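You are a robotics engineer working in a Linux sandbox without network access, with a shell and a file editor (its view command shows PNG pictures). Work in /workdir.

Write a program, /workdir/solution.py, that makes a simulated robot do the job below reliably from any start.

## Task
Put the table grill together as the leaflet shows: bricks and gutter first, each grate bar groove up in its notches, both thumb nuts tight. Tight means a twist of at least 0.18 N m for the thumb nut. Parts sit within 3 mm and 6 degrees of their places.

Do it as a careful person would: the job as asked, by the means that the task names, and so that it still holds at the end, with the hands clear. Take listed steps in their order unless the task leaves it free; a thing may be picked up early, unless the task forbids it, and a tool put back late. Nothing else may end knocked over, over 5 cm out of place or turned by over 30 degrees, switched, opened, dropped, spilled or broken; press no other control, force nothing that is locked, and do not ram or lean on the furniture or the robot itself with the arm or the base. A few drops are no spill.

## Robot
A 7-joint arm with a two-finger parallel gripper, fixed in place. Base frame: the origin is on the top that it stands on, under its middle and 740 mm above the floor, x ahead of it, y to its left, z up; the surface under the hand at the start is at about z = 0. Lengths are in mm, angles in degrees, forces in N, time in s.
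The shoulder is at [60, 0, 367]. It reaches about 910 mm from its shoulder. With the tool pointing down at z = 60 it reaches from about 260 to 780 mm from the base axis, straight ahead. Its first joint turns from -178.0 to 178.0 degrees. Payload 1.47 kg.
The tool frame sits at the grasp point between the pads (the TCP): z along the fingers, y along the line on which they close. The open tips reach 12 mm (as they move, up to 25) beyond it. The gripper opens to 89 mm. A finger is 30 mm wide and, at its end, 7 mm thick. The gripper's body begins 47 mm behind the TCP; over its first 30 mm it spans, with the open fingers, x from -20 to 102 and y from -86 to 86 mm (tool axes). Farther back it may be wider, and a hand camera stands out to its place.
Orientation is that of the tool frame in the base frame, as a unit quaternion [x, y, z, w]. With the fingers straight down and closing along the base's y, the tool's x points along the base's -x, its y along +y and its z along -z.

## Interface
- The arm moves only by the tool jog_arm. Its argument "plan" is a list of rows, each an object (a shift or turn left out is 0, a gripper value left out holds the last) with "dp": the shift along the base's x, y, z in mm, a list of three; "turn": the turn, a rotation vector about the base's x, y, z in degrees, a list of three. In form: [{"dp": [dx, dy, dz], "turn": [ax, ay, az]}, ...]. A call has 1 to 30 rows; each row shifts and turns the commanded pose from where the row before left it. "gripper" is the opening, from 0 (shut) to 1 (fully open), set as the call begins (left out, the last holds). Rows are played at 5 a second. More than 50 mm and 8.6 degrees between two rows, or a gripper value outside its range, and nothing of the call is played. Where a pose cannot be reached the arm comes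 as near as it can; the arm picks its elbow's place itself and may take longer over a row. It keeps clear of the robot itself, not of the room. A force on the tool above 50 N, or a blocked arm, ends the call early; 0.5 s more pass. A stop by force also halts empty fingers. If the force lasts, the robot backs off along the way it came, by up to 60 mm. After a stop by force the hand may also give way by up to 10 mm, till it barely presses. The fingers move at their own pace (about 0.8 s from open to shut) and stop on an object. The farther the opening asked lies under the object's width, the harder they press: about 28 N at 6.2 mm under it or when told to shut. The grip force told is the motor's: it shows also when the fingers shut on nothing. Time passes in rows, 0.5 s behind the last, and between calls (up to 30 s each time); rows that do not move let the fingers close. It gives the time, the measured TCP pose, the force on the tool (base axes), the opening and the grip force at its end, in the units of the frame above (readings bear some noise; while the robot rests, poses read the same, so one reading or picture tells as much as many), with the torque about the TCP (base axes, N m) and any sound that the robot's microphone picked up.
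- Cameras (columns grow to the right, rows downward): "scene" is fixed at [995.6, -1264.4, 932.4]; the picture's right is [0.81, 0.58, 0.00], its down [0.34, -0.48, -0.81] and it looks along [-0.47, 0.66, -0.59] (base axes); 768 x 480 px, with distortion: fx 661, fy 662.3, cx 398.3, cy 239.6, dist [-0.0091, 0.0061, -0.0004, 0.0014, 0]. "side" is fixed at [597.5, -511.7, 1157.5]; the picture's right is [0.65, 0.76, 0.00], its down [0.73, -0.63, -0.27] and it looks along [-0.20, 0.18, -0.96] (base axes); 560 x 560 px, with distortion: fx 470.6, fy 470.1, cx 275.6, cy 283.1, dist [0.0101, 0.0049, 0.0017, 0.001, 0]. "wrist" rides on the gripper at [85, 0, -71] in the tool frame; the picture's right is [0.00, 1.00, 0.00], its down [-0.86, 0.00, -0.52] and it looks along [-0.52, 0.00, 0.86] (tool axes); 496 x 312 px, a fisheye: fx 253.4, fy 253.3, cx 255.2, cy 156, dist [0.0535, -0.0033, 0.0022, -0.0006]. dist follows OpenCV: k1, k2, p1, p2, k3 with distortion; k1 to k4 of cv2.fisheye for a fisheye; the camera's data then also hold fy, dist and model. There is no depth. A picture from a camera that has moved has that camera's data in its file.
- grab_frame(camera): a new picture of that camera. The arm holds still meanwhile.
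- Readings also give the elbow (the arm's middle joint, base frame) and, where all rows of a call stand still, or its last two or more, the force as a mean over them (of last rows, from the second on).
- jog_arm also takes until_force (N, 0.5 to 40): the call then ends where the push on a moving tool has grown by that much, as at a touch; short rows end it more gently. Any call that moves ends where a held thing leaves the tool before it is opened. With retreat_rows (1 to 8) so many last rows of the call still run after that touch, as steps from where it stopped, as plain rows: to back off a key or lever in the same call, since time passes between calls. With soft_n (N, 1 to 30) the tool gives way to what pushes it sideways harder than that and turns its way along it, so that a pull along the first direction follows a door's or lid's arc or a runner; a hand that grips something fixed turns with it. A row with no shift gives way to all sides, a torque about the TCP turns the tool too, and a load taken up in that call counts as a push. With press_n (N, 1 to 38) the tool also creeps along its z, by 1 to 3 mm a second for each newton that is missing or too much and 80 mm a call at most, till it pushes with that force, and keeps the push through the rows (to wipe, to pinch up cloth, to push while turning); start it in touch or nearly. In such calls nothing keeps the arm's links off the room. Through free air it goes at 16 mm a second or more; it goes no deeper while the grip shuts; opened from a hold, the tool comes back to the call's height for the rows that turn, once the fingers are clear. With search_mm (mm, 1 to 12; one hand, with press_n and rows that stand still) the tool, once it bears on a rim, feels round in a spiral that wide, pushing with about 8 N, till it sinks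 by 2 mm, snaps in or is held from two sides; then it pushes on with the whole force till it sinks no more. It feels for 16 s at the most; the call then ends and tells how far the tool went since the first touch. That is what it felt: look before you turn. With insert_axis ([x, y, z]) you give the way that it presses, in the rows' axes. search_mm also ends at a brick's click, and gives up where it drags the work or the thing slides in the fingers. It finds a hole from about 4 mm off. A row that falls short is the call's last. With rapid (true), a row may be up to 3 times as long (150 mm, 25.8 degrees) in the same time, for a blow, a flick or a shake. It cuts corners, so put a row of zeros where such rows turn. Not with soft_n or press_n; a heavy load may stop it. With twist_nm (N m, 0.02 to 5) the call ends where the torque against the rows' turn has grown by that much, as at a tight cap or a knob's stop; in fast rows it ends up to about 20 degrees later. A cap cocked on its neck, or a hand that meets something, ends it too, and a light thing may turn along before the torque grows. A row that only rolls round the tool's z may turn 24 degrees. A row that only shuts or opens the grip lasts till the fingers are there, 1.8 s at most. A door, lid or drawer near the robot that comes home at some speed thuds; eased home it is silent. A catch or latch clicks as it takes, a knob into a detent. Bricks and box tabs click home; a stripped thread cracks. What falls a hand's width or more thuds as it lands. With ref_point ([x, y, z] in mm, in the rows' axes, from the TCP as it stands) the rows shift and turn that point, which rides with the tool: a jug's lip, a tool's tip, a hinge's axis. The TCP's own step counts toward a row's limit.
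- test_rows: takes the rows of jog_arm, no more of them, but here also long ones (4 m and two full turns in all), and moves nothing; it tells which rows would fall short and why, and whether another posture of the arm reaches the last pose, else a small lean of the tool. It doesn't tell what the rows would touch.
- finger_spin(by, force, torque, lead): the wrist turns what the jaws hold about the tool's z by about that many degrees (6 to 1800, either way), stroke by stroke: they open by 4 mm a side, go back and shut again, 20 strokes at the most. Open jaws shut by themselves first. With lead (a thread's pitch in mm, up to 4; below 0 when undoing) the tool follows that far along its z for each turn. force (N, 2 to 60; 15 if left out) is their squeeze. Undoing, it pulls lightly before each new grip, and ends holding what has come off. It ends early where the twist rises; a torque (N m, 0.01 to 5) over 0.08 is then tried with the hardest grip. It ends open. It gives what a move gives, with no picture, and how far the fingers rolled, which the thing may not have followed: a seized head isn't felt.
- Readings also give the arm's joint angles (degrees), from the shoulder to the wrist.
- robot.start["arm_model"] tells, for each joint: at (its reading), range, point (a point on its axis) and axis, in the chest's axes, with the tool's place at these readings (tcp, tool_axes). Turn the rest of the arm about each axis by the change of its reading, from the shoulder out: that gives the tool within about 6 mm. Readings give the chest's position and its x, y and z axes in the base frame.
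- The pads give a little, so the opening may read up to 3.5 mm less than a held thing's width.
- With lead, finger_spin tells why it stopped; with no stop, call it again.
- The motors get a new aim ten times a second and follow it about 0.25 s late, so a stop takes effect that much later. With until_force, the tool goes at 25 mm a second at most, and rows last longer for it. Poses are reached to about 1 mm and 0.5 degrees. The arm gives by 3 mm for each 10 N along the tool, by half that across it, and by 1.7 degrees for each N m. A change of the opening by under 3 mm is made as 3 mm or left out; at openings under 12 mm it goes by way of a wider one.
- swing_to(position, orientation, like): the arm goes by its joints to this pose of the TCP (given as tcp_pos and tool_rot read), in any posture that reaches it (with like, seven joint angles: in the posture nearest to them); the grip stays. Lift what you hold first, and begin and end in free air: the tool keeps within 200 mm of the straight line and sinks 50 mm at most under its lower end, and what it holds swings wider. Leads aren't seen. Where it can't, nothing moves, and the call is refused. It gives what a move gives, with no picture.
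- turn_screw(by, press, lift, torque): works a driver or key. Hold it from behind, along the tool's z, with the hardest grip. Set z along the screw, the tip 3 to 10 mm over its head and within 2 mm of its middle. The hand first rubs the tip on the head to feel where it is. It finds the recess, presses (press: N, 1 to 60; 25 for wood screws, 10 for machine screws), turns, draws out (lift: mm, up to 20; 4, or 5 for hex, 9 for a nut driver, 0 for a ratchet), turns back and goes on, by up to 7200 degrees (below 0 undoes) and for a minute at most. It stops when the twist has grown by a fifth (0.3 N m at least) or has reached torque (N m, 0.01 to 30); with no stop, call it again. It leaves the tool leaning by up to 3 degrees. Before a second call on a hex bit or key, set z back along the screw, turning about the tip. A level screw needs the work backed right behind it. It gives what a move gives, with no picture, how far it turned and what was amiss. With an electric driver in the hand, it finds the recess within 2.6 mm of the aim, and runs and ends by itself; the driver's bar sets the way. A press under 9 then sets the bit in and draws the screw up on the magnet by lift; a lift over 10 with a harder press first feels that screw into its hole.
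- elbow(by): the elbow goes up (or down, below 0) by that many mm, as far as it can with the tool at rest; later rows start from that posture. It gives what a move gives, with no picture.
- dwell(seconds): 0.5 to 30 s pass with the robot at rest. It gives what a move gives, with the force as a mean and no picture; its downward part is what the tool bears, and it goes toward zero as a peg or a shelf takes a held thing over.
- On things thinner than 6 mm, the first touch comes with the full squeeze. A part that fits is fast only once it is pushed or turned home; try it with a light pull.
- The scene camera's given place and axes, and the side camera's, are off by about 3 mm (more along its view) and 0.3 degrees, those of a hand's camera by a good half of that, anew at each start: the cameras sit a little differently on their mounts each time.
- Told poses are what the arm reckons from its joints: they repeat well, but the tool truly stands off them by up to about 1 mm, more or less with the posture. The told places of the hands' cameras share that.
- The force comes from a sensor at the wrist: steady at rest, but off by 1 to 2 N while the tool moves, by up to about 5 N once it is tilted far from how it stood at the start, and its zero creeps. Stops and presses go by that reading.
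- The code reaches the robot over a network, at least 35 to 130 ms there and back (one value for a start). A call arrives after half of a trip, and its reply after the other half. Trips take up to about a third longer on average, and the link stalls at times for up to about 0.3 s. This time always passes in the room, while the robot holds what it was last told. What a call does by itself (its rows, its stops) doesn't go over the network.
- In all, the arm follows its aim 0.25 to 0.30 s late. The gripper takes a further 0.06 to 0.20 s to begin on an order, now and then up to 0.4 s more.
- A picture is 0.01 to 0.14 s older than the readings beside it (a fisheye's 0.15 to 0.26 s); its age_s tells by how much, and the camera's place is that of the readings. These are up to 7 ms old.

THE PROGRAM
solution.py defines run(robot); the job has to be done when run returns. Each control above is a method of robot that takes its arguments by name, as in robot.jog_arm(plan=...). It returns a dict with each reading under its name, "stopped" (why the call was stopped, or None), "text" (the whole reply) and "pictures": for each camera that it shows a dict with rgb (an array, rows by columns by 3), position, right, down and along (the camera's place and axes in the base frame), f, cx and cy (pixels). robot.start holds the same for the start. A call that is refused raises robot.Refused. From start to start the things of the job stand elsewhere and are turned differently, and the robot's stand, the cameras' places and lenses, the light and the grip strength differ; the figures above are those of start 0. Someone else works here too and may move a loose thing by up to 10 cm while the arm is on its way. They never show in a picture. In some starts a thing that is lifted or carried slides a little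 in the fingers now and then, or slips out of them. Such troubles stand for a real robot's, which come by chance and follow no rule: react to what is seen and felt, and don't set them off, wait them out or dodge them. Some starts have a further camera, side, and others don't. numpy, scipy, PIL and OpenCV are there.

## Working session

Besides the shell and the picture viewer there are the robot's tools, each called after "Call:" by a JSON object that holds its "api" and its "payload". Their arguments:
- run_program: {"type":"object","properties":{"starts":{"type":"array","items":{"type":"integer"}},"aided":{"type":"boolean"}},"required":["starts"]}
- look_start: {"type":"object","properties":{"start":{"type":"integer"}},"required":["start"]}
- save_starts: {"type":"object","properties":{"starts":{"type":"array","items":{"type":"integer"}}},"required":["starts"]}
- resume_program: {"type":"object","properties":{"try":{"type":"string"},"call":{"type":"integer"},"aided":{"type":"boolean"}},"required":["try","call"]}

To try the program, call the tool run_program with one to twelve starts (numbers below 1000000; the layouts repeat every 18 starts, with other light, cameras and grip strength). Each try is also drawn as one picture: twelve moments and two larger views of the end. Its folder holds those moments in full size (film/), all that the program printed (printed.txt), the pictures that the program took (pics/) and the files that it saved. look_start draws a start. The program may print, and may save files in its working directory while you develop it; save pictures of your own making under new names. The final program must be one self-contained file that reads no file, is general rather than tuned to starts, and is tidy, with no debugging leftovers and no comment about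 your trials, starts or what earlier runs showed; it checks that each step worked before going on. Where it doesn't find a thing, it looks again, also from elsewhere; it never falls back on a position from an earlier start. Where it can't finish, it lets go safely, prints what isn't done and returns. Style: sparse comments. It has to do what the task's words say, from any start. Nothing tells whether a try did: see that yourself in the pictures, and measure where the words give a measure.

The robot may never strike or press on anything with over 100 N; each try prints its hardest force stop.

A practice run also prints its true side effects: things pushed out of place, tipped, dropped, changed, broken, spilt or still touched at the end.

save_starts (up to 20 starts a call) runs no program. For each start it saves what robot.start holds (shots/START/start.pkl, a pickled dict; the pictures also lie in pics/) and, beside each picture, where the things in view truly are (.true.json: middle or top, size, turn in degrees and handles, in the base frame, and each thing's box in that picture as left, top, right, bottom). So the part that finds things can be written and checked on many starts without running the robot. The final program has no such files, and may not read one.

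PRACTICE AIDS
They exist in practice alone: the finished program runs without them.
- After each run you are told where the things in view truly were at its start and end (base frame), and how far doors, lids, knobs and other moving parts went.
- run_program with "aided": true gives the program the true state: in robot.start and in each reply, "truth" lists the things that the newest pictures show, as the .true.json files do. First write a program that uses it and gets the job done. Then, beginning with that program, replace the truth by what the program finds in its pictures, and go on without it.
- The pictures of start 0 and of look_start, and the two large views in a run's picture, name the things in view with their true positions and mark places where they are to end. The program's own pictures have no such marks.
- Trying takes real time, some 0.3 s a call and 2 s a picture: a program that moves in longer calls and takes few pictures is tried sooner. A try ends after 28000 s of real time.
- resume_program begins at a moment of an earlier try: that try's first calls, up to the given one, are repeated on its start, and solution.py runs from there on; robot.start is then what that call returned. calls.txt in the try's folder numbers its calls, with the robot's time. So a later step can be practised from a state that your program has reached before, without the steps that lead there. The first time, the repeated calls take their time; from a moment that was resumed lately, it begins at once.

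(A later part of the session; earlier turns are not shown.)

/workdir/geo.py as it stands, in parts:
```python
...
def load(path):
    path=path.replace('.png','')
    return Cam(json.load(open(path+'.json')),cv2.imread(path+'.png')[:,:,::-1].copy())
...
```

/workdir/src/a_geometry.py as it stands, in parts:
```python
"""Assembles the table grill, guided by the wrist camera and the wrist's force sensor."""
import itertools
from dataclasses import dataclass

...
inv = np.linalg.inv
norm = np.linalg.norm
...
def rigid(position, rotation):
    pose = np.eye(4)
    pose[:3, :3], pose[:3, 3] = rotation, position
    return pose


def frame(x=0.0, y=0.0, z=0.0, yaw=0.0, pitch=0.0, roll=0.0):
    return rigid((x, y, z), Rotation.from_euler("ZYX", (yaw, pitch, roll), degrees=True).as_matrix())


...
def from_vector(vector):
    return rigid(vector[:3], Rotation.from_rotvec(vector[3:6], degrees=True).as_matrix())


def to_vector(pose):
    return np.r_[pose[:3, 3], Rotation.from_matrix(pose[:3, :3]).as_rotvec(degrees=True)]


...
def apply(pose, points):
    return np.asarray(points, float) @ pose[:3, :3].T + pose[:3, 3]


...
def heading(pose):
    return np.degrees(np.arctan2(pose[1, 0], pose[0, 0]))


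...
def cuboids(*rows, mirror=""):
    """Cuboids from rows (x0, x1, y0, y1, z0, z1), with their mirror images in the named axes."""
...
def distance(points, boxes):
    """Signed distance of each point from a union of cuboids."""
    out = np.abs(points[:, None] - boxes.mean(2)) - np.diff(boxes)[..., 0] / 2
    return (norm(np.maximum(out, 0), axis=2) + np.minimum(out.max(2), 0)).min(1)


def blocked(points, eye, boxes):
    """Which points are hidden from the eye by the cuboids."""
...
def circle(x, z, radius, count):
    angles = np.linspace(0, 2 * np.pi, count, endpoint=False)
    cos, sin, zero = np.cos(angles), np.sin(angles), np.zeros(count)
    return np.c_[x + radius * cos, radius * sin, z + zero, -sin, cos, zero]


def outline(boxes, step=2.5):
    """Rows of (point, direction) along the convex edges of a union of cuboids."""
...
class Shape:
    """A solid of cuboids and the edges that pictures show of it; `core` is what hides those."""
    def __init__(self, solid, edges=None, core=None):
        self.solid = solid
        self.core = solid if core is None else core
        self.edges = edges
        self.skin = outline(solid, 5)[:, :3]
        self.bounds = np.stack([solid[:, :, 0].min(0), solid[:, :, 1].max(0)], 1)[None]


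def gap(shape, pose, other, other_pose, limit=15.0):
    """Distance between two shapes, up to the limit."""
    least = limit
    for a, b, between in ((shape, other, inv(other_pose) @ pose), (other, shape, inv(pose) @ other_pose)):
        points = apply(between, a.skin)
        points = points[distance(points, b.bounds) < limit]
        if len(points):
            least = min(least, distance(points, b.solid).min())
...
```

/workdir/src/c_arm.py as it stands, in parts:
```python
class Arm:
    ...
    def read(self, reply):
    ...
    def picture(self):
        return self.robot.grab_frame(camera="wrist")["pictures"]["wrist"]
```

```bash
cd /workdir && cat > src/b_models.py <<'E'


FULL_OPENING = 88.8
STRAIGHTEST_ELBOW = 35
CAMERA_PLACE = (85, 0, -71)


def tips(opening):
    """How far the finger tips stand beyond the TCP."""
    return np.sqrt(55 ** 2 - (opening / 2 - 9) ** 2) - 29.9


@functools.cache
def hand(opening):
    y, z = opening / 2, tips(opening)
    fingers = cuboids((-15.5, 15.5, y, y + 7, z - 38, z), (-8.5, 8.5, y, y + 13.5, z - 38, z - 8),
                      (-15, 15, y + 1, y + 18, z - 53, z - 38), (-14.5, 14.5, y / 2, y + 33, z - 68, z - 50),
                      (-7, 7, y + 26, y + 53, z - 90, z - 62), (-24, 33, -53, 53, -110, -47), mirror="y")
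    rest = cuboids((-58, -30, -18, 18, -122, -80), (66, 114, -16, 16, -102, -64), (-40, 66, -45, 45, -180, -100))
    return Shape(np.vstack([fingers, rest]), core=fingers + (-1.5, 1.5))


def firebox():
    """x runs from ear to ear and y toward the back wall; the origin is on the table."""
    body = cuboids((126.3, 130, -85, 85, 26, 78), (126.3, 130, -85, -69, 78, 100), (126.3, 130, -61, 21, 78, 100),
                   (126.3, 130, 29, 85, 78, 100), (-126.3, 126.3, 81, 85, 26, 100), (-126.3, 126.3, -85, -81, 26, 74),
                   (-126.3, 126.3, -81, 81, 26, 29.5), (130, 178, -50, 50, 73, 76),
                   (-120.5, 120.5, 28.2, 30.7, 29.5, 35), (-120.5, 120.5, -30.7, -28.2, 29.5, 35),
                   (38.3, 40.9, -28.2, 28.2, 29.5, 35), (118, 120.5, -28.2, 28.2, 29.5, 35),
                   (100.3, 124.2, -130.7, -85, 42, 45.6), (121.5, 124.2, -128, -99.2, 45.6, 57.5),
                   (100.3, 124.2, -130.7, -128, 45.6, 57.5), (100.3, 124.2, -99.2, -96.6, 45.6, 57.5),
                   (96.5, 111.2, 90, 92.5, 56, 94), (111.2, 114.4, 85, 92.5, 56, 99), mirror="x")
    pegs = cuboids((161, 167, -3, 3, 76, 116), (161.5, 166.5, 32.5, 37.5, 76, 89), mirror="xy")
    return Shape(np.vstack([body, pegs]), outline(body, 4))


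def rail():
    teeth = [(x - 6, x + 6, -3, 3, 20, 29) for x in (0, 30, 60, 90)]
    solid = cuboids((-125, 125, -3, 3, 0, 14), (-135, 135, -3, 3, 14, 20), (114, 135, -3, 3, 20, 29), *teeth,
                    mirror="x")
    return Shape(solid, outline(solid))


def block(length, width, height):
    solid = cuboids((-length / 2, length / 2, -width / 2, width / 2, 0, height))
    return Shape(solid, outline(solid))


def handle():
    shape = block(110, 24, 24)
    shape.edges = np.vstack([shape.edges] + [circle(x, 24, 3.65, 10) for x in (-35, 0, 35)])
    return shape


def nut():
    solid = cuboids((-13, 13, -5, 5, 0, 16), (-5, 5, -13, 13, 0, 16), (-10.5, 10.5, -10.5, 10.5, 0, 16))
    return Shape(solid, np.vstack([circle(0, 16, 13, 32), circle(0, 16, 3.5, 12)]), core=cuboids((0, 0, 0, 0, 0, 0)))


def gutter():
    solid = cuboids((-120, 120, -13, 13, 0, 1.5), (-120, 120, 11.5, 13, 0, 22), (118.5, 120, -13, 13, 0, 22),
                    mirror="xy")
    hull = block(240, 26, 22)
    return Shape(solid, hull.edges, core=hull.solid)


def shield():
    solid = cuboids((-110, 110, -1.5, 1.5, 0, 78), (-110, 110, -3, 3, 78, 88))
    return Shape(solid, outline(solid))
E
cat > src/d_vision.py <<'E'


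class View:
    """A wrist picture. `camera` is the camera's pose, with the mount's correction."""

    def __init__(self, picture, tool, opening, correction):
        self.tool, self.hand = tool, hand(round(opening))
        self.image = (255 * (picture["rgb"] / 255) ** 0.7).astype(np.float32)
        self.focus, self.middle = np.array([picture["f"], picture["fy"]]), np.array([picture["cx"], picture["cy"]])
        self.bend = np.r_[picture["dist"][::-1], 1]
        axes = Rotation.from_matrix(np.c_[picture["right"], picture["down"], picture["along"]]).as_matrix()
        self.told = rigid(apply(tool, CAMERA_PLACE), axes)
        self.camera = self.told @ correction

    def project(self, points):
        local = apply(inv(self.camera), points)
        radius = np.hypot(local[..., :1], local[..., 1:2]) + 1e-9
        angle = np.arctan2(radius, local[..., 2:])
        return local[..., :2] / radius * angle * np.polyval(self.bend, angle ** 2) * self.focus + self.middle

    def sample(self, image, pixels, method=cv2.INTER_LINEAR):
        return cv2.remap(image, pixels.astype(np.float32), None, method)

    def shows(self, points, things):
        """Which points lie in the picture, with neither the hand nor these (shape, pose) before them."""
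        pixels = self.project(points)
        seen = ((pixels > 4) & (pixels < np.array(self.image.shape[1::-1]) - 5)).all(1)
        for shape, pose in [(self.hand, self.tool), *things]:
            local, eye = apply(inv(pose), points), apply(inv(pose), self.camera[:3, 3])
            near = np.flatnonzero(seen & blocked(local, eye, shape.bounds + (-2, 2)))
            seen[near] = ~blocked(local[near], eye, shape.core)
        return seen

    @functools.cached_property
    def clear(self):
        """The part of the picture that the fingers leave free."""
        mask = np.ones(self.image.shape[:2], np.float32)
        for box in self.hand.core:
            corners = self.project(apply(self.tool, list(itertools.product(*box))))
            cv2.fillConvexPoly(mask, cv2.convexHull(corners.round().astype(np.int32)), 0)
        return mask

    def traces(self, shape, pose, things, reach):
        """The visible edge points of a shape and how the picture changes across them."""
        points, along = apply(pose, shape.edges[:, :3]), shape.edges[:, 3:] @ pose[:3, :3].T
        pixels = self.project(points)
        tangent = self.project(points + along) - pixels
        length = norm(tangent, axis=1)
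        seen = self.shows(points, [(shape, pose), *things]) & (length * norm(points - self.camera[:3, 3], axis=1) > 90)
        if seen.sum() < 6:
            return None
        points, pixels, tangent = points[seen], pixels[seen], tangent[seen] / length[seen, None]
        normal = tangent[:, ::-1] * (-1, 1)
        offsets = np.arange(-reach - 1, reach + 1.1, 0.25)
        across = pixels[:, None] + offsets[:, None] * normal[:, None]
        profile = sum(self.sample(self.image, across + k * tangent[:, None], cv2.INTER_CUBIC) for k in (-1.2, 0, 1.2))
        slope = (profile[:, 4:] - profile[:, :-4]) / 3
        gain = np.stack([((self.project(points + step) - pixels) * normal).sum(1) for step in np.eye(3) / 10], 1) * 10
        return Traces(points, gain, offsets[2:-2], slope)


@dataclass
class Traces:
    points: np.ndarray
    gain: np.ndarray
    offsets: np.ndarray
    slope: np.ndarray

    def jacobian(self, pose):
        """Pixels across each edge for each mm and degree along the axes of the pose."""
        gain, points = self.gain @ pose[:3, :3], apply(inv(pose), self.points)
        return np.c_[gain, np.radians(np.cross(points, gain))]

    def nearest(self, reach):
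        """Offset and weight of the best edge near each point. Bright areas spread a little in pictures."""
        strength, rows = norm(self.slope, axis=2), np.arange(len(self.slope))
        inner, offsets = strength[:, 1:-1], self.offsets[1:-1]
        merit = inner * (inner >= strength[:, :-2]) * (inner > strength[:, 2:]) * np.exp(-0.5 * (offsets / reach) ** 2)
        best = merit.argmax(1) + 1
        before, peak, after = (strength[rows, best + k] for k in (-1, 0, 1))
        offset = self.offsets[best] + 0.125 * (before - after) / np.minimum(before - 2 * peak + after, -1e-6)
        offset += 0.3 * np.sign(self.slope[rows, best].sum(1))
        return offset, (merit.max(1) > 0) * (peak > 7) * np.minimum(peak / 25, 1) ** 2


def refine(views, shape, pose, spread, things=(), axes=np.eye(4)):
    """Fits a shape's pose to the edges in the views.

    `spread` tells how far it may shift and turn along `axes`, which are given in the shape's own frame.
    Returns the pose and the share of its edge points that lie on edges of the pictures.
    """
    change, prior, share = np.zeros(6), np.diag(1 / (np.array(spread) + 1e-4) ** 2), 0
    for reach in (3, 2.5, 2, 1.5, 1.2, 1.2):
        moved = pose @ axes @ from_vector(change)
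        traces = [view.traces(shape, moved @ inv(axes), things, reach) for view in views]
        traces = [each for each in traces if each]
        if not traces:
            return pose, 0
        jacobian = np.vstack([each.jacobian(moved) for each in traces])
        offset, weight = np.hstack([each.nearest(reach) for each in traces])
        step = np.zeros(6)
        for _ in range(3):
            trust = weight / (1 + ((offset - jacobian @ step) / (0.4 * reach)) ** 2)
            step = np.linalg.solve(jacobian.T * trust @ jacobian + prior, jacobian.T @ (trust * offset) - prior @ change)
        change += step
        share = np.mean((weight > 0.2) & (np.abs(offset - jacobian @ step) < 1))
    return pose @ axes @ from_vector(change) @ inv(axes), share


def calibrate(views, shape, pose):
    """Fits the correction of the camera's mount along with the pose of a shape that lies on the table."""
    spread = np.r_[10, 10, 0.3, 0.05, 0.05, 5, 2.5, 2.5, 2.5, 0.2, 0.2, 0.2]
    change, prior = np.zeros(12), np.diag(1 / spread ** 2)
    for reach in (5, 4, 3, 3, 2.5, 2, 1.5, 1.2, 1.2, 1.2):
        moved, rows = pose @ from_vector(change[:6]), []
        for view in views:
            view.camera = view.told @ from_vector(change[6:])
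            traces = view.traces(shape, moved, (), reach)
            if traces:
                rows.append(np.c_[traces.jacobian(moved), -traces.jacobian(view.camera), *traces.nearest(reach)])
        jacobian, offset, weight = np.split(np.vstack(rows), (12, 13), axis=1)
        weighted = jacobian * weight / (1 + (offset / (0.4 * reach)) ** 2)
        change += np.linalg.solve(weighted.T @ jacobian + prior, weighted.T @ offset[:, 0] - prior @ change)
    return from_vector(change[6:]), pose @ from_vector(change[:6])


CELL = 2.0


def ramp(value, low, high):
    return np.clip((value - low) / (high - low), 0, 1)


def plan_view(view, centre, height, cells, colour):
    """The picture as a map of a level plane: two layers of edge direction and one of the colour's match."""
    steps = np.arange(-2 * cells[0], 2 * cells[0] + 1) * CELL / 2, np.arange(-2 * cells[1], 2 * cells[1] + 1) * CELL / 2
    x, y = np.meshgrid(*steps)
    pixels = view.project(np.dstack([x + centre[0], y + centre[1], np.full_like(x, height)]))
    image, seen = cv2.GaussianBlur(view.sample(view.image, pixels), None, 1), view.sample(view.clear, pixels)
    dx, dy = (cv2.Sobel(image, -1, *order) / 8 for order in ((1, 0), (0, 1)))
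    cos, sin, energy = (dy * dy - dx * dx).sum(2), -2 * (dx * dy).sum(2), (dx * dx + dy * dy).sum(2)
    layers = np.dstack([cos / (energy + 30), sin / (energy + 30), colour(*cv2.split(image + 1))])
    layers *= cv2.erode(seen, np.ones((7, 7)))[..., None]
    return cv2.GaussianBlur(layers.astype(np.float32), None, 1)[::2, ::2]


def stencil(shape, height, yaw, cells, tinted):
    """What plan_view shows of a shape's edges at one height, and of its top."""
    def mark(points, layer, values):
        spots = (apply(frame(yaw=yaw), points)[:, :2] / CELL + cells).round().astype(int)
        np.add.at(layers[..., layer], (spots[:, 1], spots[:, 0]), values)

    layers = np.zeros((2 * cells[1] + 1, 2 * cells[0] + 1, 3), np.float32)
    edges = shape.edges[(np.abs(shape.edges[:, 2] - height) < 3) & (shape.edges[:, 5] == 0)]
    twice = 2 * (np.arctan2(edges[:, 4], edges[:, 3]) + np.radians(yaw))
    mark(edges[:, :3], 0, np.cos(twice) / len(edges))
    mark(edges[:, :3], 1, np.sin(twice) / len(edges))
    if tinted:
        inside, around = shape.cover
        mark(inside, 2, 1 / len(inside))
        mark(around, 2, -1 / len(around))
    return layers


def search(views, shape, heights, colour, guess, reach, swing):
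    """Level poses within reach (mm) and swing (degrees) of a guess where the views show the shape, best first."""
    radius = norm(np.abs(shape.bounds[0, :2]).max(1))
    turns = int(swing * np.radians(radius) / (1.5 * CELL) + 0.5)
    yaws = heading(guess) + (np.linspace(-swing, swing, 2 * turns + 1) if turns else np.zeros(1))
    corners = np.vstack([apply(frame(yaw=yaw), list(itertools.product(*shape.bounds[0]))) for yaw in yaws])
    cells = (corners.max(0)[:2] / CELL).astype(int) + 8
    margin = (np.broadcast_to(reach, 2) / CELL).astype(int)
    scores = 0
    for index, height in enumerate(heights):
        plan = sum(plan_view(view, guess[:2, 3], guess[2, 3] + height, cells + margin, colour) for view in views)
        scores += np.array([cv2.matchTemplate(plan, stencil(shape, height, yaw, cells, index == 0), cv2.TM_CCORR)
                            for yaw in yaws]) / len(views) / len(heights)
    best = scores.max(0)
    peaks = np.argwhere(best == cv2.dilate(best, np.ones((9, 9))))
    found = [(best[row, column], frame(*(guess[:2, 3] + ((column, row) - margin) * CELL), guess[2, 3],
                                       yaws[scores[:, row, column].argmax()])) for row, column in peaks]
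    return sorted(found, key=lambda each: -each[0])[:12]
E
python - <<'E'
import re
s=open('/workdir/src/a_geometry.py').read()
s=s.replace("import itertools\n","import functools\nimport itertools\n")
s=s.replace('''solid[:, :, 1].max(0)], 1)[None]
''','''solid[:, :, 1].max(0)], 1)[None]

    @functools.cached_property
    def cover(self):
        """Points that lie within the shape as seen from above, and points just around it."""
        x, y = np.meshgrid(*(np.arange(low - 10, high + 10.1, 2) for low, high in self.bounds[0, :2]))
        points = np.c_[x.ravel(), y.ravel(), np.zeros(x.size)]
        depth = distance(points, self.footprint)
        return points[depth < -0.9], points[(depth > 3.9) & (depth < 10)]
''')
s=s.replace("        self.skin =","        self.footprint = (self.core if self.core.any() else solid) * [[1], [1], [0]] + [[0, 0], [0, 0], [-99, 99]]\n        self.skin =")
open('/workdir/src/a_geometry.py','w').write(s)
E
cat > dev.py <<'E'
import pickle,glob,json,time,sys
for f in sorted(glob.glob('/workdir/src/[a-g]_*.py')): exec(compile(open(f).read(),f,'exec'))
np.set_printoptions(precision=2,suppress=True,linewidth=200)
def survey(s,corr=np.eye(4)):
    return {d['name']:View(d['pic'],d['pose'],d['w'],corr) for d in pickle.load(open(glob.glob(f'/workdir/runs/00[89]_start{s}/survey.pkl')[0],'rb'))}
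def truth(s):
    T={}
    for c in('scene','side'):
        try: t=json.load(open(f'/workdir/shots/{s}/pics/000_{c}.true.json'))['things']
        except FileNotFoundError: continue
        for x in t: T[(x['name'],tuple(x['centre']))]=x['yaw']
    return T
def xyy(p): return np.r_[p[:3,3],heading(p)]
def draw(view,items,s=2,things=()):
    im=cv2.resize(np.ascontiguousarray(view.image[:,:,::-1]).astype('u1'),None,fx=s,fy=s,interpolation=cv2.INTER_CUBIC)
    for k,(shape,pose) in enumerate(items):
        P=apply(pose,shape.edges[:,:3]);P=P[view.shows(P,[*items,*things])]
        for p in view.project(P): cv2.circle(im,tuple(np.round(p*s+(s-1)/2).astype(int)),0,[(0,255,0),(0,0,255),(255,0,255)][k%3],-1)
    return im
def sheet(ims,cols,out='/workdir/v/a.png'):
    ims=list(ims)
    while len(ims)%cols: ims.append(0*ims[0])
    cv2.imwrite(out,np.vstack([np.hstack(ims[i:i+cols]) for i in range(0,len(ims),cols)]))
E
cat > t.py <<'E'
from dev import *
B=firebox(); out={}
for s in range(18):
    V=survey(s);t=time.time();cv=[V[k] for k in('c-180','c-90','c90','c0')]
    r=search([V['c0']],B,(100,76,35),lambda r,g,b:0*r,frame(270,-320,0,90),120,30);t1=time.time()-t
    c,p=calibrate(cv,B,r[0][1])
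    sh=[refine([v],B,p,(3,3,0,0,0,1)) for v in cv]
    tr=[(k[1],y) for k,y in truth(s).items() if 'firebox' in k[0]][0]
    print(s,'%.2f %.2f'%(r[0][0],r[1][0]),xyy(inv(p)@r[0][1]),apply(p,(0,-20,0))[:2]-tr[0][:2],'%.1f'%(heading(p)-tr[1]),to_vector(c),np.array([x[1] for x in sh]),np.std([xyy(x[0]) for x in sh],0),'%.1f %.1f'%(t1,time.time()-t))
    out[s]=(c,p)
pickle.dump(out,open('cal.pkl','wb'))
E
python t.py
```

```text
0 0.47 0.30 [ 0.36 -0.7   0.02  0.14] [ 0.17 -0.22] -0.5 [ 0.64 -0.4  -2.24 -0.02 -0.02 -0.02] [0.84 0.8  0.83 0.79] [0.08 0.15 0.   0.04] 2.4 4.1
1 0.50 0.34 [ 2.23 -2.53 -0.04 -0.14] [-0.47 -0.71] -0.3 [ 1.95 -0.38  3.45 -0.04  0.06  0.02] [0.86 0.83 0.8  0.81] [0.03 0.15 0.   0.02] 2.3 3.9
2 0.50 0.31 [ 0.2  -2.34  0.    0.04] [-0.44  1.13] -0.4 [-0.63  0.19  0.34 -0.21 -0.02 -0.01] [0.89 0.84 0.84 0.81] [0.06 0.12 0.   0.06] 2.3 4.0
3 0.55 0.36 [ 0.55 -2.33 -0.01  0.31] [ 0.58 -0.82] -0.2 [-0.01 -0.19  0.84 -0.14  0.17  0.11] [0.87 0.83 0.83 0.81] [0.04 0.24 0.   0.05] 2.2 3.8
4 0.54 0.34 [-1.3   1.39 -0.03  0.24] [ 1.23 -1.07] -0.6 [-0.96 -0.64  1.84  0.1  -0.13 -0.09] [0.89 0.84 0.85 0.88] [0.16 0.11 0.   0.03] 2.3 4.1
5 0.57 0.33 [ 1.37 -1.3  -0.02  0.05] [ 0.49 -0.13] -0.4 [ 0.31  0.53  1.83 -0.12  0.12  0.07] [0.87 0.84 0.81 0.89] [0.1  0.17 0.   0.06] 2.4 4.1
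6 0.49 0.32 [ 1.03 -0.69  0.01 -0.03] [-0.72 -0.54] 0.5 [ 0.65 -0.82 -1.13 -0.02  0.11  0.07] [0.89 0.82 0.82 0.81] [0.05 0.18 0.   0.02] 2.2 3.8
7 0.60 0.39 [ 0.8  -2.53 -0.01  0.03] [ 0.48 -0.57] -0.3 [ 1.19  0.89  1.71  0.01  0.01 -0.01] [0.88 0.87 0.91 0.88] [0.15 0.11 0.   0.03] 2.1 3.8
8 0.37 0.26 [ 2.79 -3.11  0.05 -0.19] [-0.27  0.36] 0.1 [-0.02  1.12 -3.56 -0.04 -0.04 -0.03] [0.77 0.71 0.73 0.69] [0.02 0.17 0.   0.03] 2.3 3.9
9 0.54 0.34 [-0.95 -1.26  0.   -0.21] [-0.26 -0.24] 0.4 [-0.92 -0.61 -0.33 -0.08 -0.12 -0.06] [0.88 0.8  0.88 0.8 ] [0.08 0.07 0.   0.04] 2.3 3.9
10 0.51 0.29 [-0.39  2.12  0.01  0.23] [0.12 0.01] 0.0 [-0.57 -1.55 -1.53  0.06  0.12  0.08] [0.85 0.82 0.85 0.9 ] [0.02 0.14 0.   0.05] 2.2 3.9
11 0.49 0.30 [ 0.72 -0.42 -0.05  0.09] [-0.49  0.2 ] -0.2 [ 0.08 -0.55  3.68 -0.04  0.15  0.09] [0.9  0.85 0.84 0.82] [0.05 0.13 0.   0.03] 2.4 4.0
12 0.51 0.30 [ 0.13 -1.72 -0.   -0.  ] [-1.02  0.29] -0.2 [ 0.5   0.28  0.22 -0.03 -0.13 -0.09] [0.89 0.8  0.87 0.82] [0.03 0.04 0.   0.03] 2.5 4.2
13 0.49 0.33 [-1.73 -4.07 -0.03 -0.06] [-0.03 -0.69] -0.5 [-1.74  1.41  3.12 -0.08 -0.06 -0.01] [0.87 0.8  0.84 0.8 ] [0.03 0.16 0.   0.03] 2.6 4.2
14 0.45 0.30 [ 0.93 -1.47 -0.01 -0.12] [0.5  0.61] 0.6 [0.   1.19 0.75 0.15 0.12 0.08] [0.86 0.74 0.83 0.7 ] [0.17 0.22 0.   0.02] 2.5 4.3
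15 0.53 0.36 [ 1.44 -1.49 -0.02 -0.16] [-0.53 -0.89] -0.4 [ 0.57 -0.45  1.55 -0.1   0.11  0.07] [0.87 0.83 0.8  0.79] [0.05 0.19 0.   0.06] 2.5 4.2
16 0.43 0.26 [ 0.54 -1.89 -0.01  0.09] [ 0.01 -0.02] 0.3 [0.1  0.77 1.84 0.12 0.13 0.08] [0.89 0.77 0.87 0.72] [0.06 0.18 0.   0.04] 2.3 3.9
17 0.41 0.31 [-0.54 -3.06  0.04 -0.33] [-0.17 -0.  ] -0.1 [-1.47  1.55 -2.07  0.08 -0.04 -0.  ] [0.87 0.77 0.88 0.8 ] [0.09 0.27 0.   0.02] 2.2 3.8
```

```bash
cd /workdir && cat >> src/b_models.py <<'E'


def bar():
    shape = block(190, 16, 15)
    return shape
E
cat > t.py <<'E'
from dev import *
cal=pickle.load(open('cal.pkl','rb'))
yellow=lambda r,g,b: ramp((g-b)/(g+b),0.02,0.06)
red=lambda r,g,b: ramp((r-g)/(r+g),0.02,0.07)*ramp((r-b)/(r+b),0,0.04)
light=lambda r,g,b: r/128
K=dict(brick=(block(74,54,22),22,yellow,'C',frame(480,-400,0,0),(130,200),90,3),
nut=(nut(),16,yellow,'B',frame(480,-190,0,0),(130,160),0,2),
handle=(handle(),24,red,'B',frame(490,-50,0,0),(110,200),90,2),
gutter=(gutter(),22,light,'A',frame(290,70,0,0),(120,110),24,1),
rail=(rail(),29,yellow,'A',frame(300,-60,6,0),(100,110),24,2),
shield=(shield(),88,light,'A',frame(300,0,6,0),(100,110),24,1),
bar=(bar(),15,light,'D',frame(320,-640,13,90),(240,110),24,8))
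for n in sys.argv[1:]:
  sh,h,col,vn,g,reach,sw,cnt=K[n]
  for s in range(18):
    V=survey(s,cal[s][0]);t=time.time()
    r=search([V[vn]],sh,(h,),col,g,reach,sw);keep=[]
    for sc,p in r:
        if all(gap(sh,p,sh,q)>0.5 for _,q in keep): keep.append((sc,p))
    o=''
    for sc,p in keep[:cnt+1]:
        q,share=refine([V[vn]],sh,p,(4,4,0,0,0,3*(sw>0)))
        tr=[(np.array(k[1]),y) for k,y in truth(s).items() if n in k[0]]
        e=''
        if tr:
            c,y=min(tr,key=lambda k:norm(k[0][:2]-q[:2,3]));d=inv(q)[:2,:2]@(q[:2,3]-c[:2]);e='(%.1f %.1f)'%(*d,)
        else: e='(%.0f %.0f)'%(*q[:2,3],)
        o+=' %.2f/%.2f%s'%(sc,share,e if n!='bar' or norm(d)>2 else '')
    print(n,s,'%.1fs'%(time.time()-t),o)
E
python t.py brick nut handle gutter rail shield bar
```

```text
brick 0 0.3s  1.88/0.91(0.1 0.0) 1.88/1.00(0.8 -0.2) 1.78/1.00(0.1 0.1) 0.74/0.58(105.1 11.2)
brick 1 0.3s  1.82/0.90(-0.4 -0.1) 1.78/0.99(-0.3 -0.3) 1.72/1.00(0.5 0.3) 0.69/0.66(112.3 -66.8)
brick 2 0.3s  1.91/0.83(0.3 0.7) 1.83/0.84(0.2 0.8) 1.64/0.97(-0.1 1.1) 0.73/0.61(-124.9 -8.3)
brick 3 0.3s  1.86/1.00(0.2 -0.9) 1.83/1.00(0.3 0.1) 1.40/0.96(-0.9 -0.5) 0.56/0.41(144.2 156.1)
brick 4 0.3s  1.90/1.00(1.0 -0.5) 1.84/1.00(0.6 -1.3) 1.77/0.99(1.4 0.4) 0.74/0.40(-113.3 12.3)
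brick 5 0.3s  1.81/1.00(0.4 -0.1) 1.80/1.00(0.9 0.9) 1.26/0.98(0.3 0.1) 0.72/0.66(-124.2 52.5)
brick 6 0.3s  1.88/0.83(-0.2 -0.9) 1.75/0.96(-0.3 -1.4) 1.42/0.93(-0.6 -0.5) 0.74/0.52(105.4 -13.9)
brick 7 0.3s  1.86/0.87(0.9 -0.6) 1.80/0.97(0.9 -0.1) 1.77/0.89(0.7 -0.2) 0.76/0.54(130.3 10.8)
brick 8 0.3s  1.87/0.98(-0.6 0.1) 1.77/0.88(0.4 -0.3) 1.32/0.91(-0.2 -0.2) 0.72/0.55(-117.7 -6.8)
brick 9 0.3s  1.87/0.88(0.1 -0.9) 1.85/0.92(0.2 -0.3) 1.84/1.00(-0.1 -0.2) 0.63/0.58(-120.7 28.5)
brick 10 0.3s  1.89/1.00(0.5 -0.2) 1.85/1.00(0.9 0.1) 1.84/0.99(0.3 0.5) 0.66/0.64(-122.0 53.9)
brick 11 0.3s  1.86/0.89(0.3 -0.0) 1.86/1.00(-0.3 0.6) 1.44/0.99(0.3 -0.6) 0.69/0.30(0.8 118.3)
brick 12 0.3s  1.89/0.85(-0.9 0.1) 1.85/0.88(-0.7 -0.1) 1.50/0.83(-1.1 0.3) 0.63/0.47(133.7 -49.7)
brick 13 0.4s  1.91/1.00(0.3 -1.7) 1.81/0.95(-0.6 -1.1) 1.67/1.00(-0.0 -1.3) 0.72/0.60(-103.6 -27.1)
brick 14 0.3s  1.88/1.00(0.7 1.6) 1.82/0.97(1.3 1.7) 1.54/0.94(0.1 2.3) 0.63/0.15(86.4 -119.8)
brick 15 0.3s  1.91/1.00(0.2 -0.6) 1.84/1.00(-0.2 -0.4) 1.45/0.85(-0.1 -1.2) 0.61/0.43(150.7 141.8)
brick 16 0.3s  1.89/0.86(-0.1 -0.6) 1.81/1.00(-0.1 -0.1) 1.75/1.00(-0.3 0.1) 0.60/0.54(-123.0 74.4)
brick 17 0.3s  1.83/0.92(-0.0 -0.2) 1.76/1.00(-0.3 0.2) 1.71/0.99(-0.0 -0.0) 0.69/0.62(113.8 -98.6)
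nut 0 0.0s  1.82/0.95(496 -209) 1.59/0.90(441 -168) 0.74/0.25(457 -308)
nut 1 0.1s  1.77/0.93(482 -209) 1.73/0.89(437 -223) 0.95/0.45(495 -77)
nut 2 0.0s  1.83/0.91(506 -220) 1.82/0.86(422 -145) 0.74/0.25(483 -310)
nut 3 0.0s  1.76/0.95(399 -270) 0.61/0.43(462 -320) 0.61/0.59(403 -111)
nut 4 0.0s  1.83/0.86(482 -168) 1.76/0.95(489 -218) 1.04/0.45(544 -93)
nut 5 0.0s  1.79/0.84(540 -232) 1.79/0.89(475 -134) 0.94/0.48(468 -345)
nut 6 0.0s  1.80/0.86(514 -232) 1.78/0.91(436 -139) 1.00/0.48(504 -74)
nut 7 0.0s  1.66/0.93(447 -172) 1.65/0.82(445 -227) 1.10/0.43(507 -71)
nut 8 0.0s  1.78/0.75(446 -126) 1.75/0.86(446 -217) 0.77/0.52(498 -85)
nut 9 0.0s  1.79/0.98(507 -210) 1.77/0.98(435 -228) 0.73/0.30(497 -322)
nut 10 0.0s  1.78/1.00(487 -235) 1.76/1.00(541 -224) 1.04/0.52(495 -92)
nut 11 0.0s  1.76/0.95(446 -220) 1.71/0.95(411 -277) 0.91/0.55(441 -162)
nut 12 0.0s  1.77/1.00(443 -260) 1.76/0.93(494 -267) 1.06/0.43(490 -55)
nut 13 0.0s  1.79/0.91(479 -216) 1.77/0.86(427 -148) 1.06/0.43(513 -65)
nut 14 0.0s  1.81/0.89(447 -132) 1.05/0.43(501 -34) 0.96/0.50(517 -114)
nut 15 0.0s  1.38/0.95(427 -166) 1.07/0.36(487 -85) 0.98/0.36(516 -128)
nut 16 0.0s  1.79/0.84(503 -211) 1.00/0.41(509 -69) 0.89/0.81(433 -184)
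nut 17 0.0s  1.74/0.93(514 -207) 1.11/0.55(477 -161) 1.11/0.54(438 -172)
handle 0 0.3s  1.68/1.00(510 -115) 1.65/0.88(482 59) 0.66/0.41(381 34)
handle 1 0.4s  1.76/0.79(504 -120) 1.51/0.94(457 74) 0.74/0.45(562 67)
handle 2 0.4s  1.71/0.98(490 -103) 1.28/0.84(440 76) 0.67/0.28(540 151)
handle 3 0.3s  1.64/0.99(464 15) 1.60/0.90(498 -210) 0.64/0.32(482 98)
handle 4 0.3s  1.79/0.96(548 -136) 1.71/0.79(543 40) 0.70/0.50(390 -68)
handle 5 0.3s  1.77/0.79(517 52) 1.77/0.82(563 -128) 0.72/0.32(583 151)
handle 6 0.4s  1.70/0.91(475 65) 1.70/0.86(510 -109) 0.67/0.30(540 151)
handle 7 0.3s  1.76/0.90(500 30) 1.72/0.94(510 -113) 0.88/0.49(562 68)
handle 8 0.4s  1.70/0.84(500 -118) 1.58/0.88(499 75) 0.70/0.38(388 -75)
handle 9 0.3s  1.78/0.88(501 -122) 1.58/0.93(494 23) 0.66/0.27(449 144)
handle 10 0.3s  1.72/0.96(507 -124) 1.68/0.81(555 53) 0.71/0.38(482 144)
handle 11 0.3s  1.69/0.98(503 -184) 1.62/0.95(440 -124) 0.67/0.32(481 98)
handle 12 0.3s  1.78/0.97(517 -172) 1.70/0.90(503 -14) 0.69/0.42(376 -52)
handle 13 0.3s  1.71/1.00(503 -108) 1.46/0.99(495 73) 0.86/0.39(377 -0)
handle 14 0.3s  1.74/0.96(511 -155) 1.63/0.93(495 9) 0.65/0.26(440 145)
handle 15 0.3s  1.72/0.95(487 -40) 1.70/0.99(503 -168) 0.66/0.31(475 98)
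handle 16 0.3s  1.73/0.99(516 47) 1.69/1.00(502 -111) 0.84/0.41(381 -76)
handle 17 0.3s  1.80/0.93(480 -114) 1.70/0.92(480 21) 0.69/0.26(446 144)
gutter 0 0.2s  1.58/0.84(1.1 0.7) 0.94/0.51(72.1 -59.9)
gutter 1 0.2s  1.92/0.84(0.4 -0.3) 0.97/0.51(-90.9 42.4)
gutter 2 0.2s  1.70/0.73(0.2 -0.0) 0.87/0.68(-9.6 -82.0)
gutter 3 0.2s  1.81/0.83(0.8 0.2) 0.85/0.44(15.7 -83.6)
gutter 4 0.2s  1.86/0.92(1.7 0.8) 0.94/0.44(33.3 -65.4)
gutter 5 0.2s  1.92/0.91(1.3 0.5) 0.88/0.50(-25.1 -63.2)
gutter 6 0.3s  1.73/0.83(0.2 -0.5) 1.01/0.50(10.0 -59.0)
gutter 7 0.3s  1.86/0.79(0.8 -0.4) 0.99/0.66(-80.4 -93.6)
gutter 8 0.2s  1.63/0.69(1.0 -0.3) 0.92/0.44(-44.4 -70.1)
gutter 9 0.2s  1.76/0.81(0.3 0.0) 0.75/0.53(-9.8 -62.3)
gutter 10 0.2s  1.83/0.89(-1.0 0.4) 1.01/0.57(-70.9 -75.4)
gutter 11 0.2s  1.89/0.97(-0.3 -0.2) 0.77/0.40(-132.8 -74.0)
gutter 12 0.2s  1.82/0.86(-0.5 0.2) 1.00/0.50(21.3 -62.3)
gutter 13 0.2s  1.79/0.82(1.5 -0.4) 0.93/0.42(72.6 -119.3)
gutter 14 0.2s  1.86/0.69(-0.4 0.7) 1.13/0.28(-32.3 -52.1)
gutter 15 0.2s  1.95/0.98(-0.4 -0.1) 0.87/0.34(-79.4 -78.1)
gutter 16 0.2s  1.74/0.73(-0.3 -0.2) 1.06/0.48(21.7 -69.9)
gutter 17 0.2s  1.91/0.73(-0.3 0.4) 0.95/0.48(-48.5 -65.7)
rail 0 0.3s  1.00/0.83(0.7 0.1) 0.87/0.77(0.8 0.1) 0.74/0.51(-29.9 50.9)
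rail 1 0.3s  0.80/0.86(-0.3 -0.2) 0.75/0.78(0.0 0.0) 0.68/0.50(-35.1 43.2)
rail 2 0.3s  1.00/0.79(-0.0 -0.4) 0.91/0.77(0.0 -0.6) 0.90/0.69(-38.5 53.4)
rail 3 0.3s  0.79/0.84(0.6 -0.4) 0.56/0.49(-19.3 25.4) 0.52/0.36(61.5 60.8)
rail 4 0.3s  0.97/0.85(0.4 0.1) 0.89/0.80(1.5 1.4) 0.81/0.61(20.9 53.6)
rail 5 0.3s  0.99/0.85(-0.1 0.1) 0.89/0.75(0.7 -0.2) 0.75/0.68(-35.7 56.8)
rail 6 0.3s  0.92/0.78(0.2 -1.0) 0.83/0.78(-0.5 -0.5) 0.79/0.34(-16.2 49.5)
rail 7 0.3s  0.84/0.85(1.6 -0.6) 0.57/0.56(-29.1 46.1) 0.54/0.49(1.2 6.6)
rail 8 0.3s  1.02/0.75(0.6 -0.4) 0.94/0.72(0.6 -0.5) 0.83/0.48(60.8 51.6)
rail 9 0.3s  1.03/0.78(0.9 -0.5) 0.91/0.74(-40.6 55.1) 0.91/0.74(0.7 -0.6)
rail 10 0.3s  0.94/0.76(-0.5 -0.2) 0.93/0.80(-0.6 -0.1) 0.71/0.30(12.5 49.7)
rail 11 0.3s  0.77/0.46(-11.2 29.5) 0.76/0.81(0.6 0.4) 0.55/0.29(49.0 42.5)
rail 12 0.3s  0.76/0.85(-1.0 -0.2) 0.65/0.60(-32.2 17.1) 0.53/0.24(46.0 31.4)
rail 13 0.3s  0.95/0.85(0.5 -0.3) 0.85/0.81(0.6 -0.8)
rail 14 0.3s  0.86/0.78(-1.0 0.3) 0.76/0.79(-0.6 0.4) 0.69/0.36(44.7 51.6)
rail 15 0.3s  0.83/0.87(-0.1 0.2) 0.61/0.45(-39.9 27.5) 0.53/0.89(-0.4 0.2)
rail 16 0.3s  1.01/0.86(-0.2 -1.0) 0.92/0.81(-0.5 -0.8) 0.79/0.34(-30.8 50.1)
rail 17 0.3s  0.98/0.82(0.0 0.3) 0.90/0.77(1.0 0.6) 0.66/0.55(-11.8 52.9)
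shield 0 0.2s  1.81/0.96(-0.5 0.4) 1.33/0.47(20.5 -68.0)
shield 1 0.2s  1.75/0.53(1.9 0.6) 1.12/0.45(32.0 -26.3)
shield 2 0.2s  1.75/0.94(-1.3 0.1) 1.28/0.51(36.7 -37.1)
shield 3 0.2s  1.87/0.55(9.0 0.5) 1.16/0.48(26.5 -23.3)
shield 4 0.2s  1.88/0.92(0.2 0.7) 1.44/0.55(22.4 -34.7)
shield 5 0.2s  1.77/0.76(-0.0 0.7) 1.27/0.43(22.9 -72.5)
shield 6 0.2s  1.64/0.87(8.1 -1.1) 1.13/0.50(24.9 -68.2)
shield 7 0.2s  1.65/0.85(0.1 -0.1) 1.23/0.52(9.8 -31.3)
shield 8 0.2s  1.61/0.94(-1.1 -0.4) 1.28/0.43(29.0 -35.4)
shield 9 0.2s  1.77/0.87(-0.7 0.3) 1.22/0.44(22.3 -72.4)
shield 10 0.2s  1.88/0.95(-1.3 0.1) 1.33/0.45(20.3 -33.7)
shield 11 0.2s  1.68/0.61(14.4 0.1) 1.27/0.55(33.6 -25.6)
shield 12 0.2s  1.92/0.74(0.8 1.0) 1.14/0.47(19.5 -18.1)
shield 13 0.2s  1.99/0.68(5.5 -0.2) 1.30/0.52(29.2 -26.8)
shield 14 0.2s  1.50/0.96(0.0 0.2) 1.24/0.43(46.8 -71.2)
shield 15 0.2s  1.98/0.54(-1.3 0.3) 1.28/0.72(24.5 -23.8)
shield 16 0.2s  1.80/0.96(-0.8 0.2) 1.34/0.49(16.5 -68.1)
shield 17 0.2s  1.65/0.88(20.8 0.2) 1.38/0.45(34.4 -34.7)
bar 0 0.3s  1.24/0.73 1.22/0.87 1.18/0.83 1.17/0.91 1.17/0.72 1.10/0.80 1.02/0.91
bar 1 0.3s  1.46/0.89(-5.3 0.7) 1.39/0.94 1.38/0.91 1.36/0.87 1.34/0.87 1.26/0.75 1.24/0.95
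bar 2 0.3s  1.36/0.90 1.29/0.76 1.22/0.96 1.20/0.91 1.17/0.93 1.16/0.74 1.09/0.93
bar 3 0.4s  1.51/0.93 1.48/0.91 1.45/0.75 1.36/0.92 1.35/0.93 1.32/0.98 1.25/0.72(-9.8 -1.0) 0.91/0.59(-12.9 -5.8) 0.77/0.31(-31.1 -117.0)
bar 4 0.3s  1.19/0.68 1.18/0.93(-1.0 -1.9) 1.14/0.80(-1.4 -1.7) 1.14/0.96 1.13/0.99 1.04/0.83(-26.8 -2.3) 1.02/0.90 0.90/0.92(-1.5 -2.7)
bar 5 0.3s  1.35/0.81 1.27/0.67 1.26/0.94 1.26/0.87 1.25/0.84 1.25/0.93(-2.5 -1.2) 1.08/0.91(1.7 -1.1)
bar 6 0.3s  1.42/0.93 1.35/0.85(-3.2 -0.2) 1.34/0.89 1.31/0.93 1.31/0.98 1.26/0.83 1.03/0.94
bar 7 0.3s  1.36/0.85 1.35/0.87 1.35/0.85 1.31/0.95 1.29/0.96 1.28/0.88 1.09/0.91
bar 8 0.3s  1.22/0.87 1.20/0.50 1.18/0.70 1.15/0.76 1.12/0.90 1.09/0.82 0.89/0.89
bar 9 0.3s  1.37/0.93 1.31/0.91 1.24/0.70 1.15/0.95 1.14/0.96 1.11/0.81(-17.6 0.1) 1.05/0.76
bar 10 0.3s  1.63/0.96 1.53/0.94 1.40/0.78 1.34/0.81 1.34/0.96 1.30/0.97 1.27/0.76(-36.1 0.0)
bar 11 0.3s  1.80/0.92 1.70/0.93 1.70/0.96 1.63/0.95 1.51/0.77 1.38/0.98 1.21/0.76(-16.0 -1.1) 0.98/0.34(-45.1 -131.1)
bar 12 0.3s  1.67/0.97 1.65/0.92 1.54/0.96 1.51/0.70(1.8 1.4) 1.50/0.94 1.41/0.96 1.29/0.94 1.02/0.36(-24.5 -12.1) 0.65/0.31(-31.4 -138.0)
bar 13 0.3s  1.42/0.99 1.40/0.87 1.37/0.89 1.31/0.79 1.27/0.91 1.22/0.96 1.11/0.93
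bar 14 0.3s  1.34/0.71 1.24/0.91 1.22/0.85 1.18/0.92 1.14/0.83(1.5 -1.7) 1.08/0.85 1.00/0.62(-55.6 -1.3) 0.99/0.28(0.6 -13.3)
bar 15 0.3s  1.82/0.94 1.69/0.95 1.61/0.69 1.51/0.97 1.47/0.69 1.47/0.96 1.42/0.92 1.08/0.91 0.76/0.37(46.2 64.5)
bar 16 0.3s  1.57/0.96 1.46/0.94 1.41/0.95 1.36/0.78 1.35/0.90(-5.1 -0.2) 1.25/0.76 1.13/0.80(-2.3 -0.7) 0.95/0.38(70.6 40.8)
bar 17 0.3s  1.52/0.98 1.39/0.94 1.38/0.94 1.27/0.76(-31.1 0.4) 1.25/0.68 1.22/0.97 1.14/0.97 0.95/0.39(70.9 57.6) 0.93/0.34(-0.3 -15.0)
```

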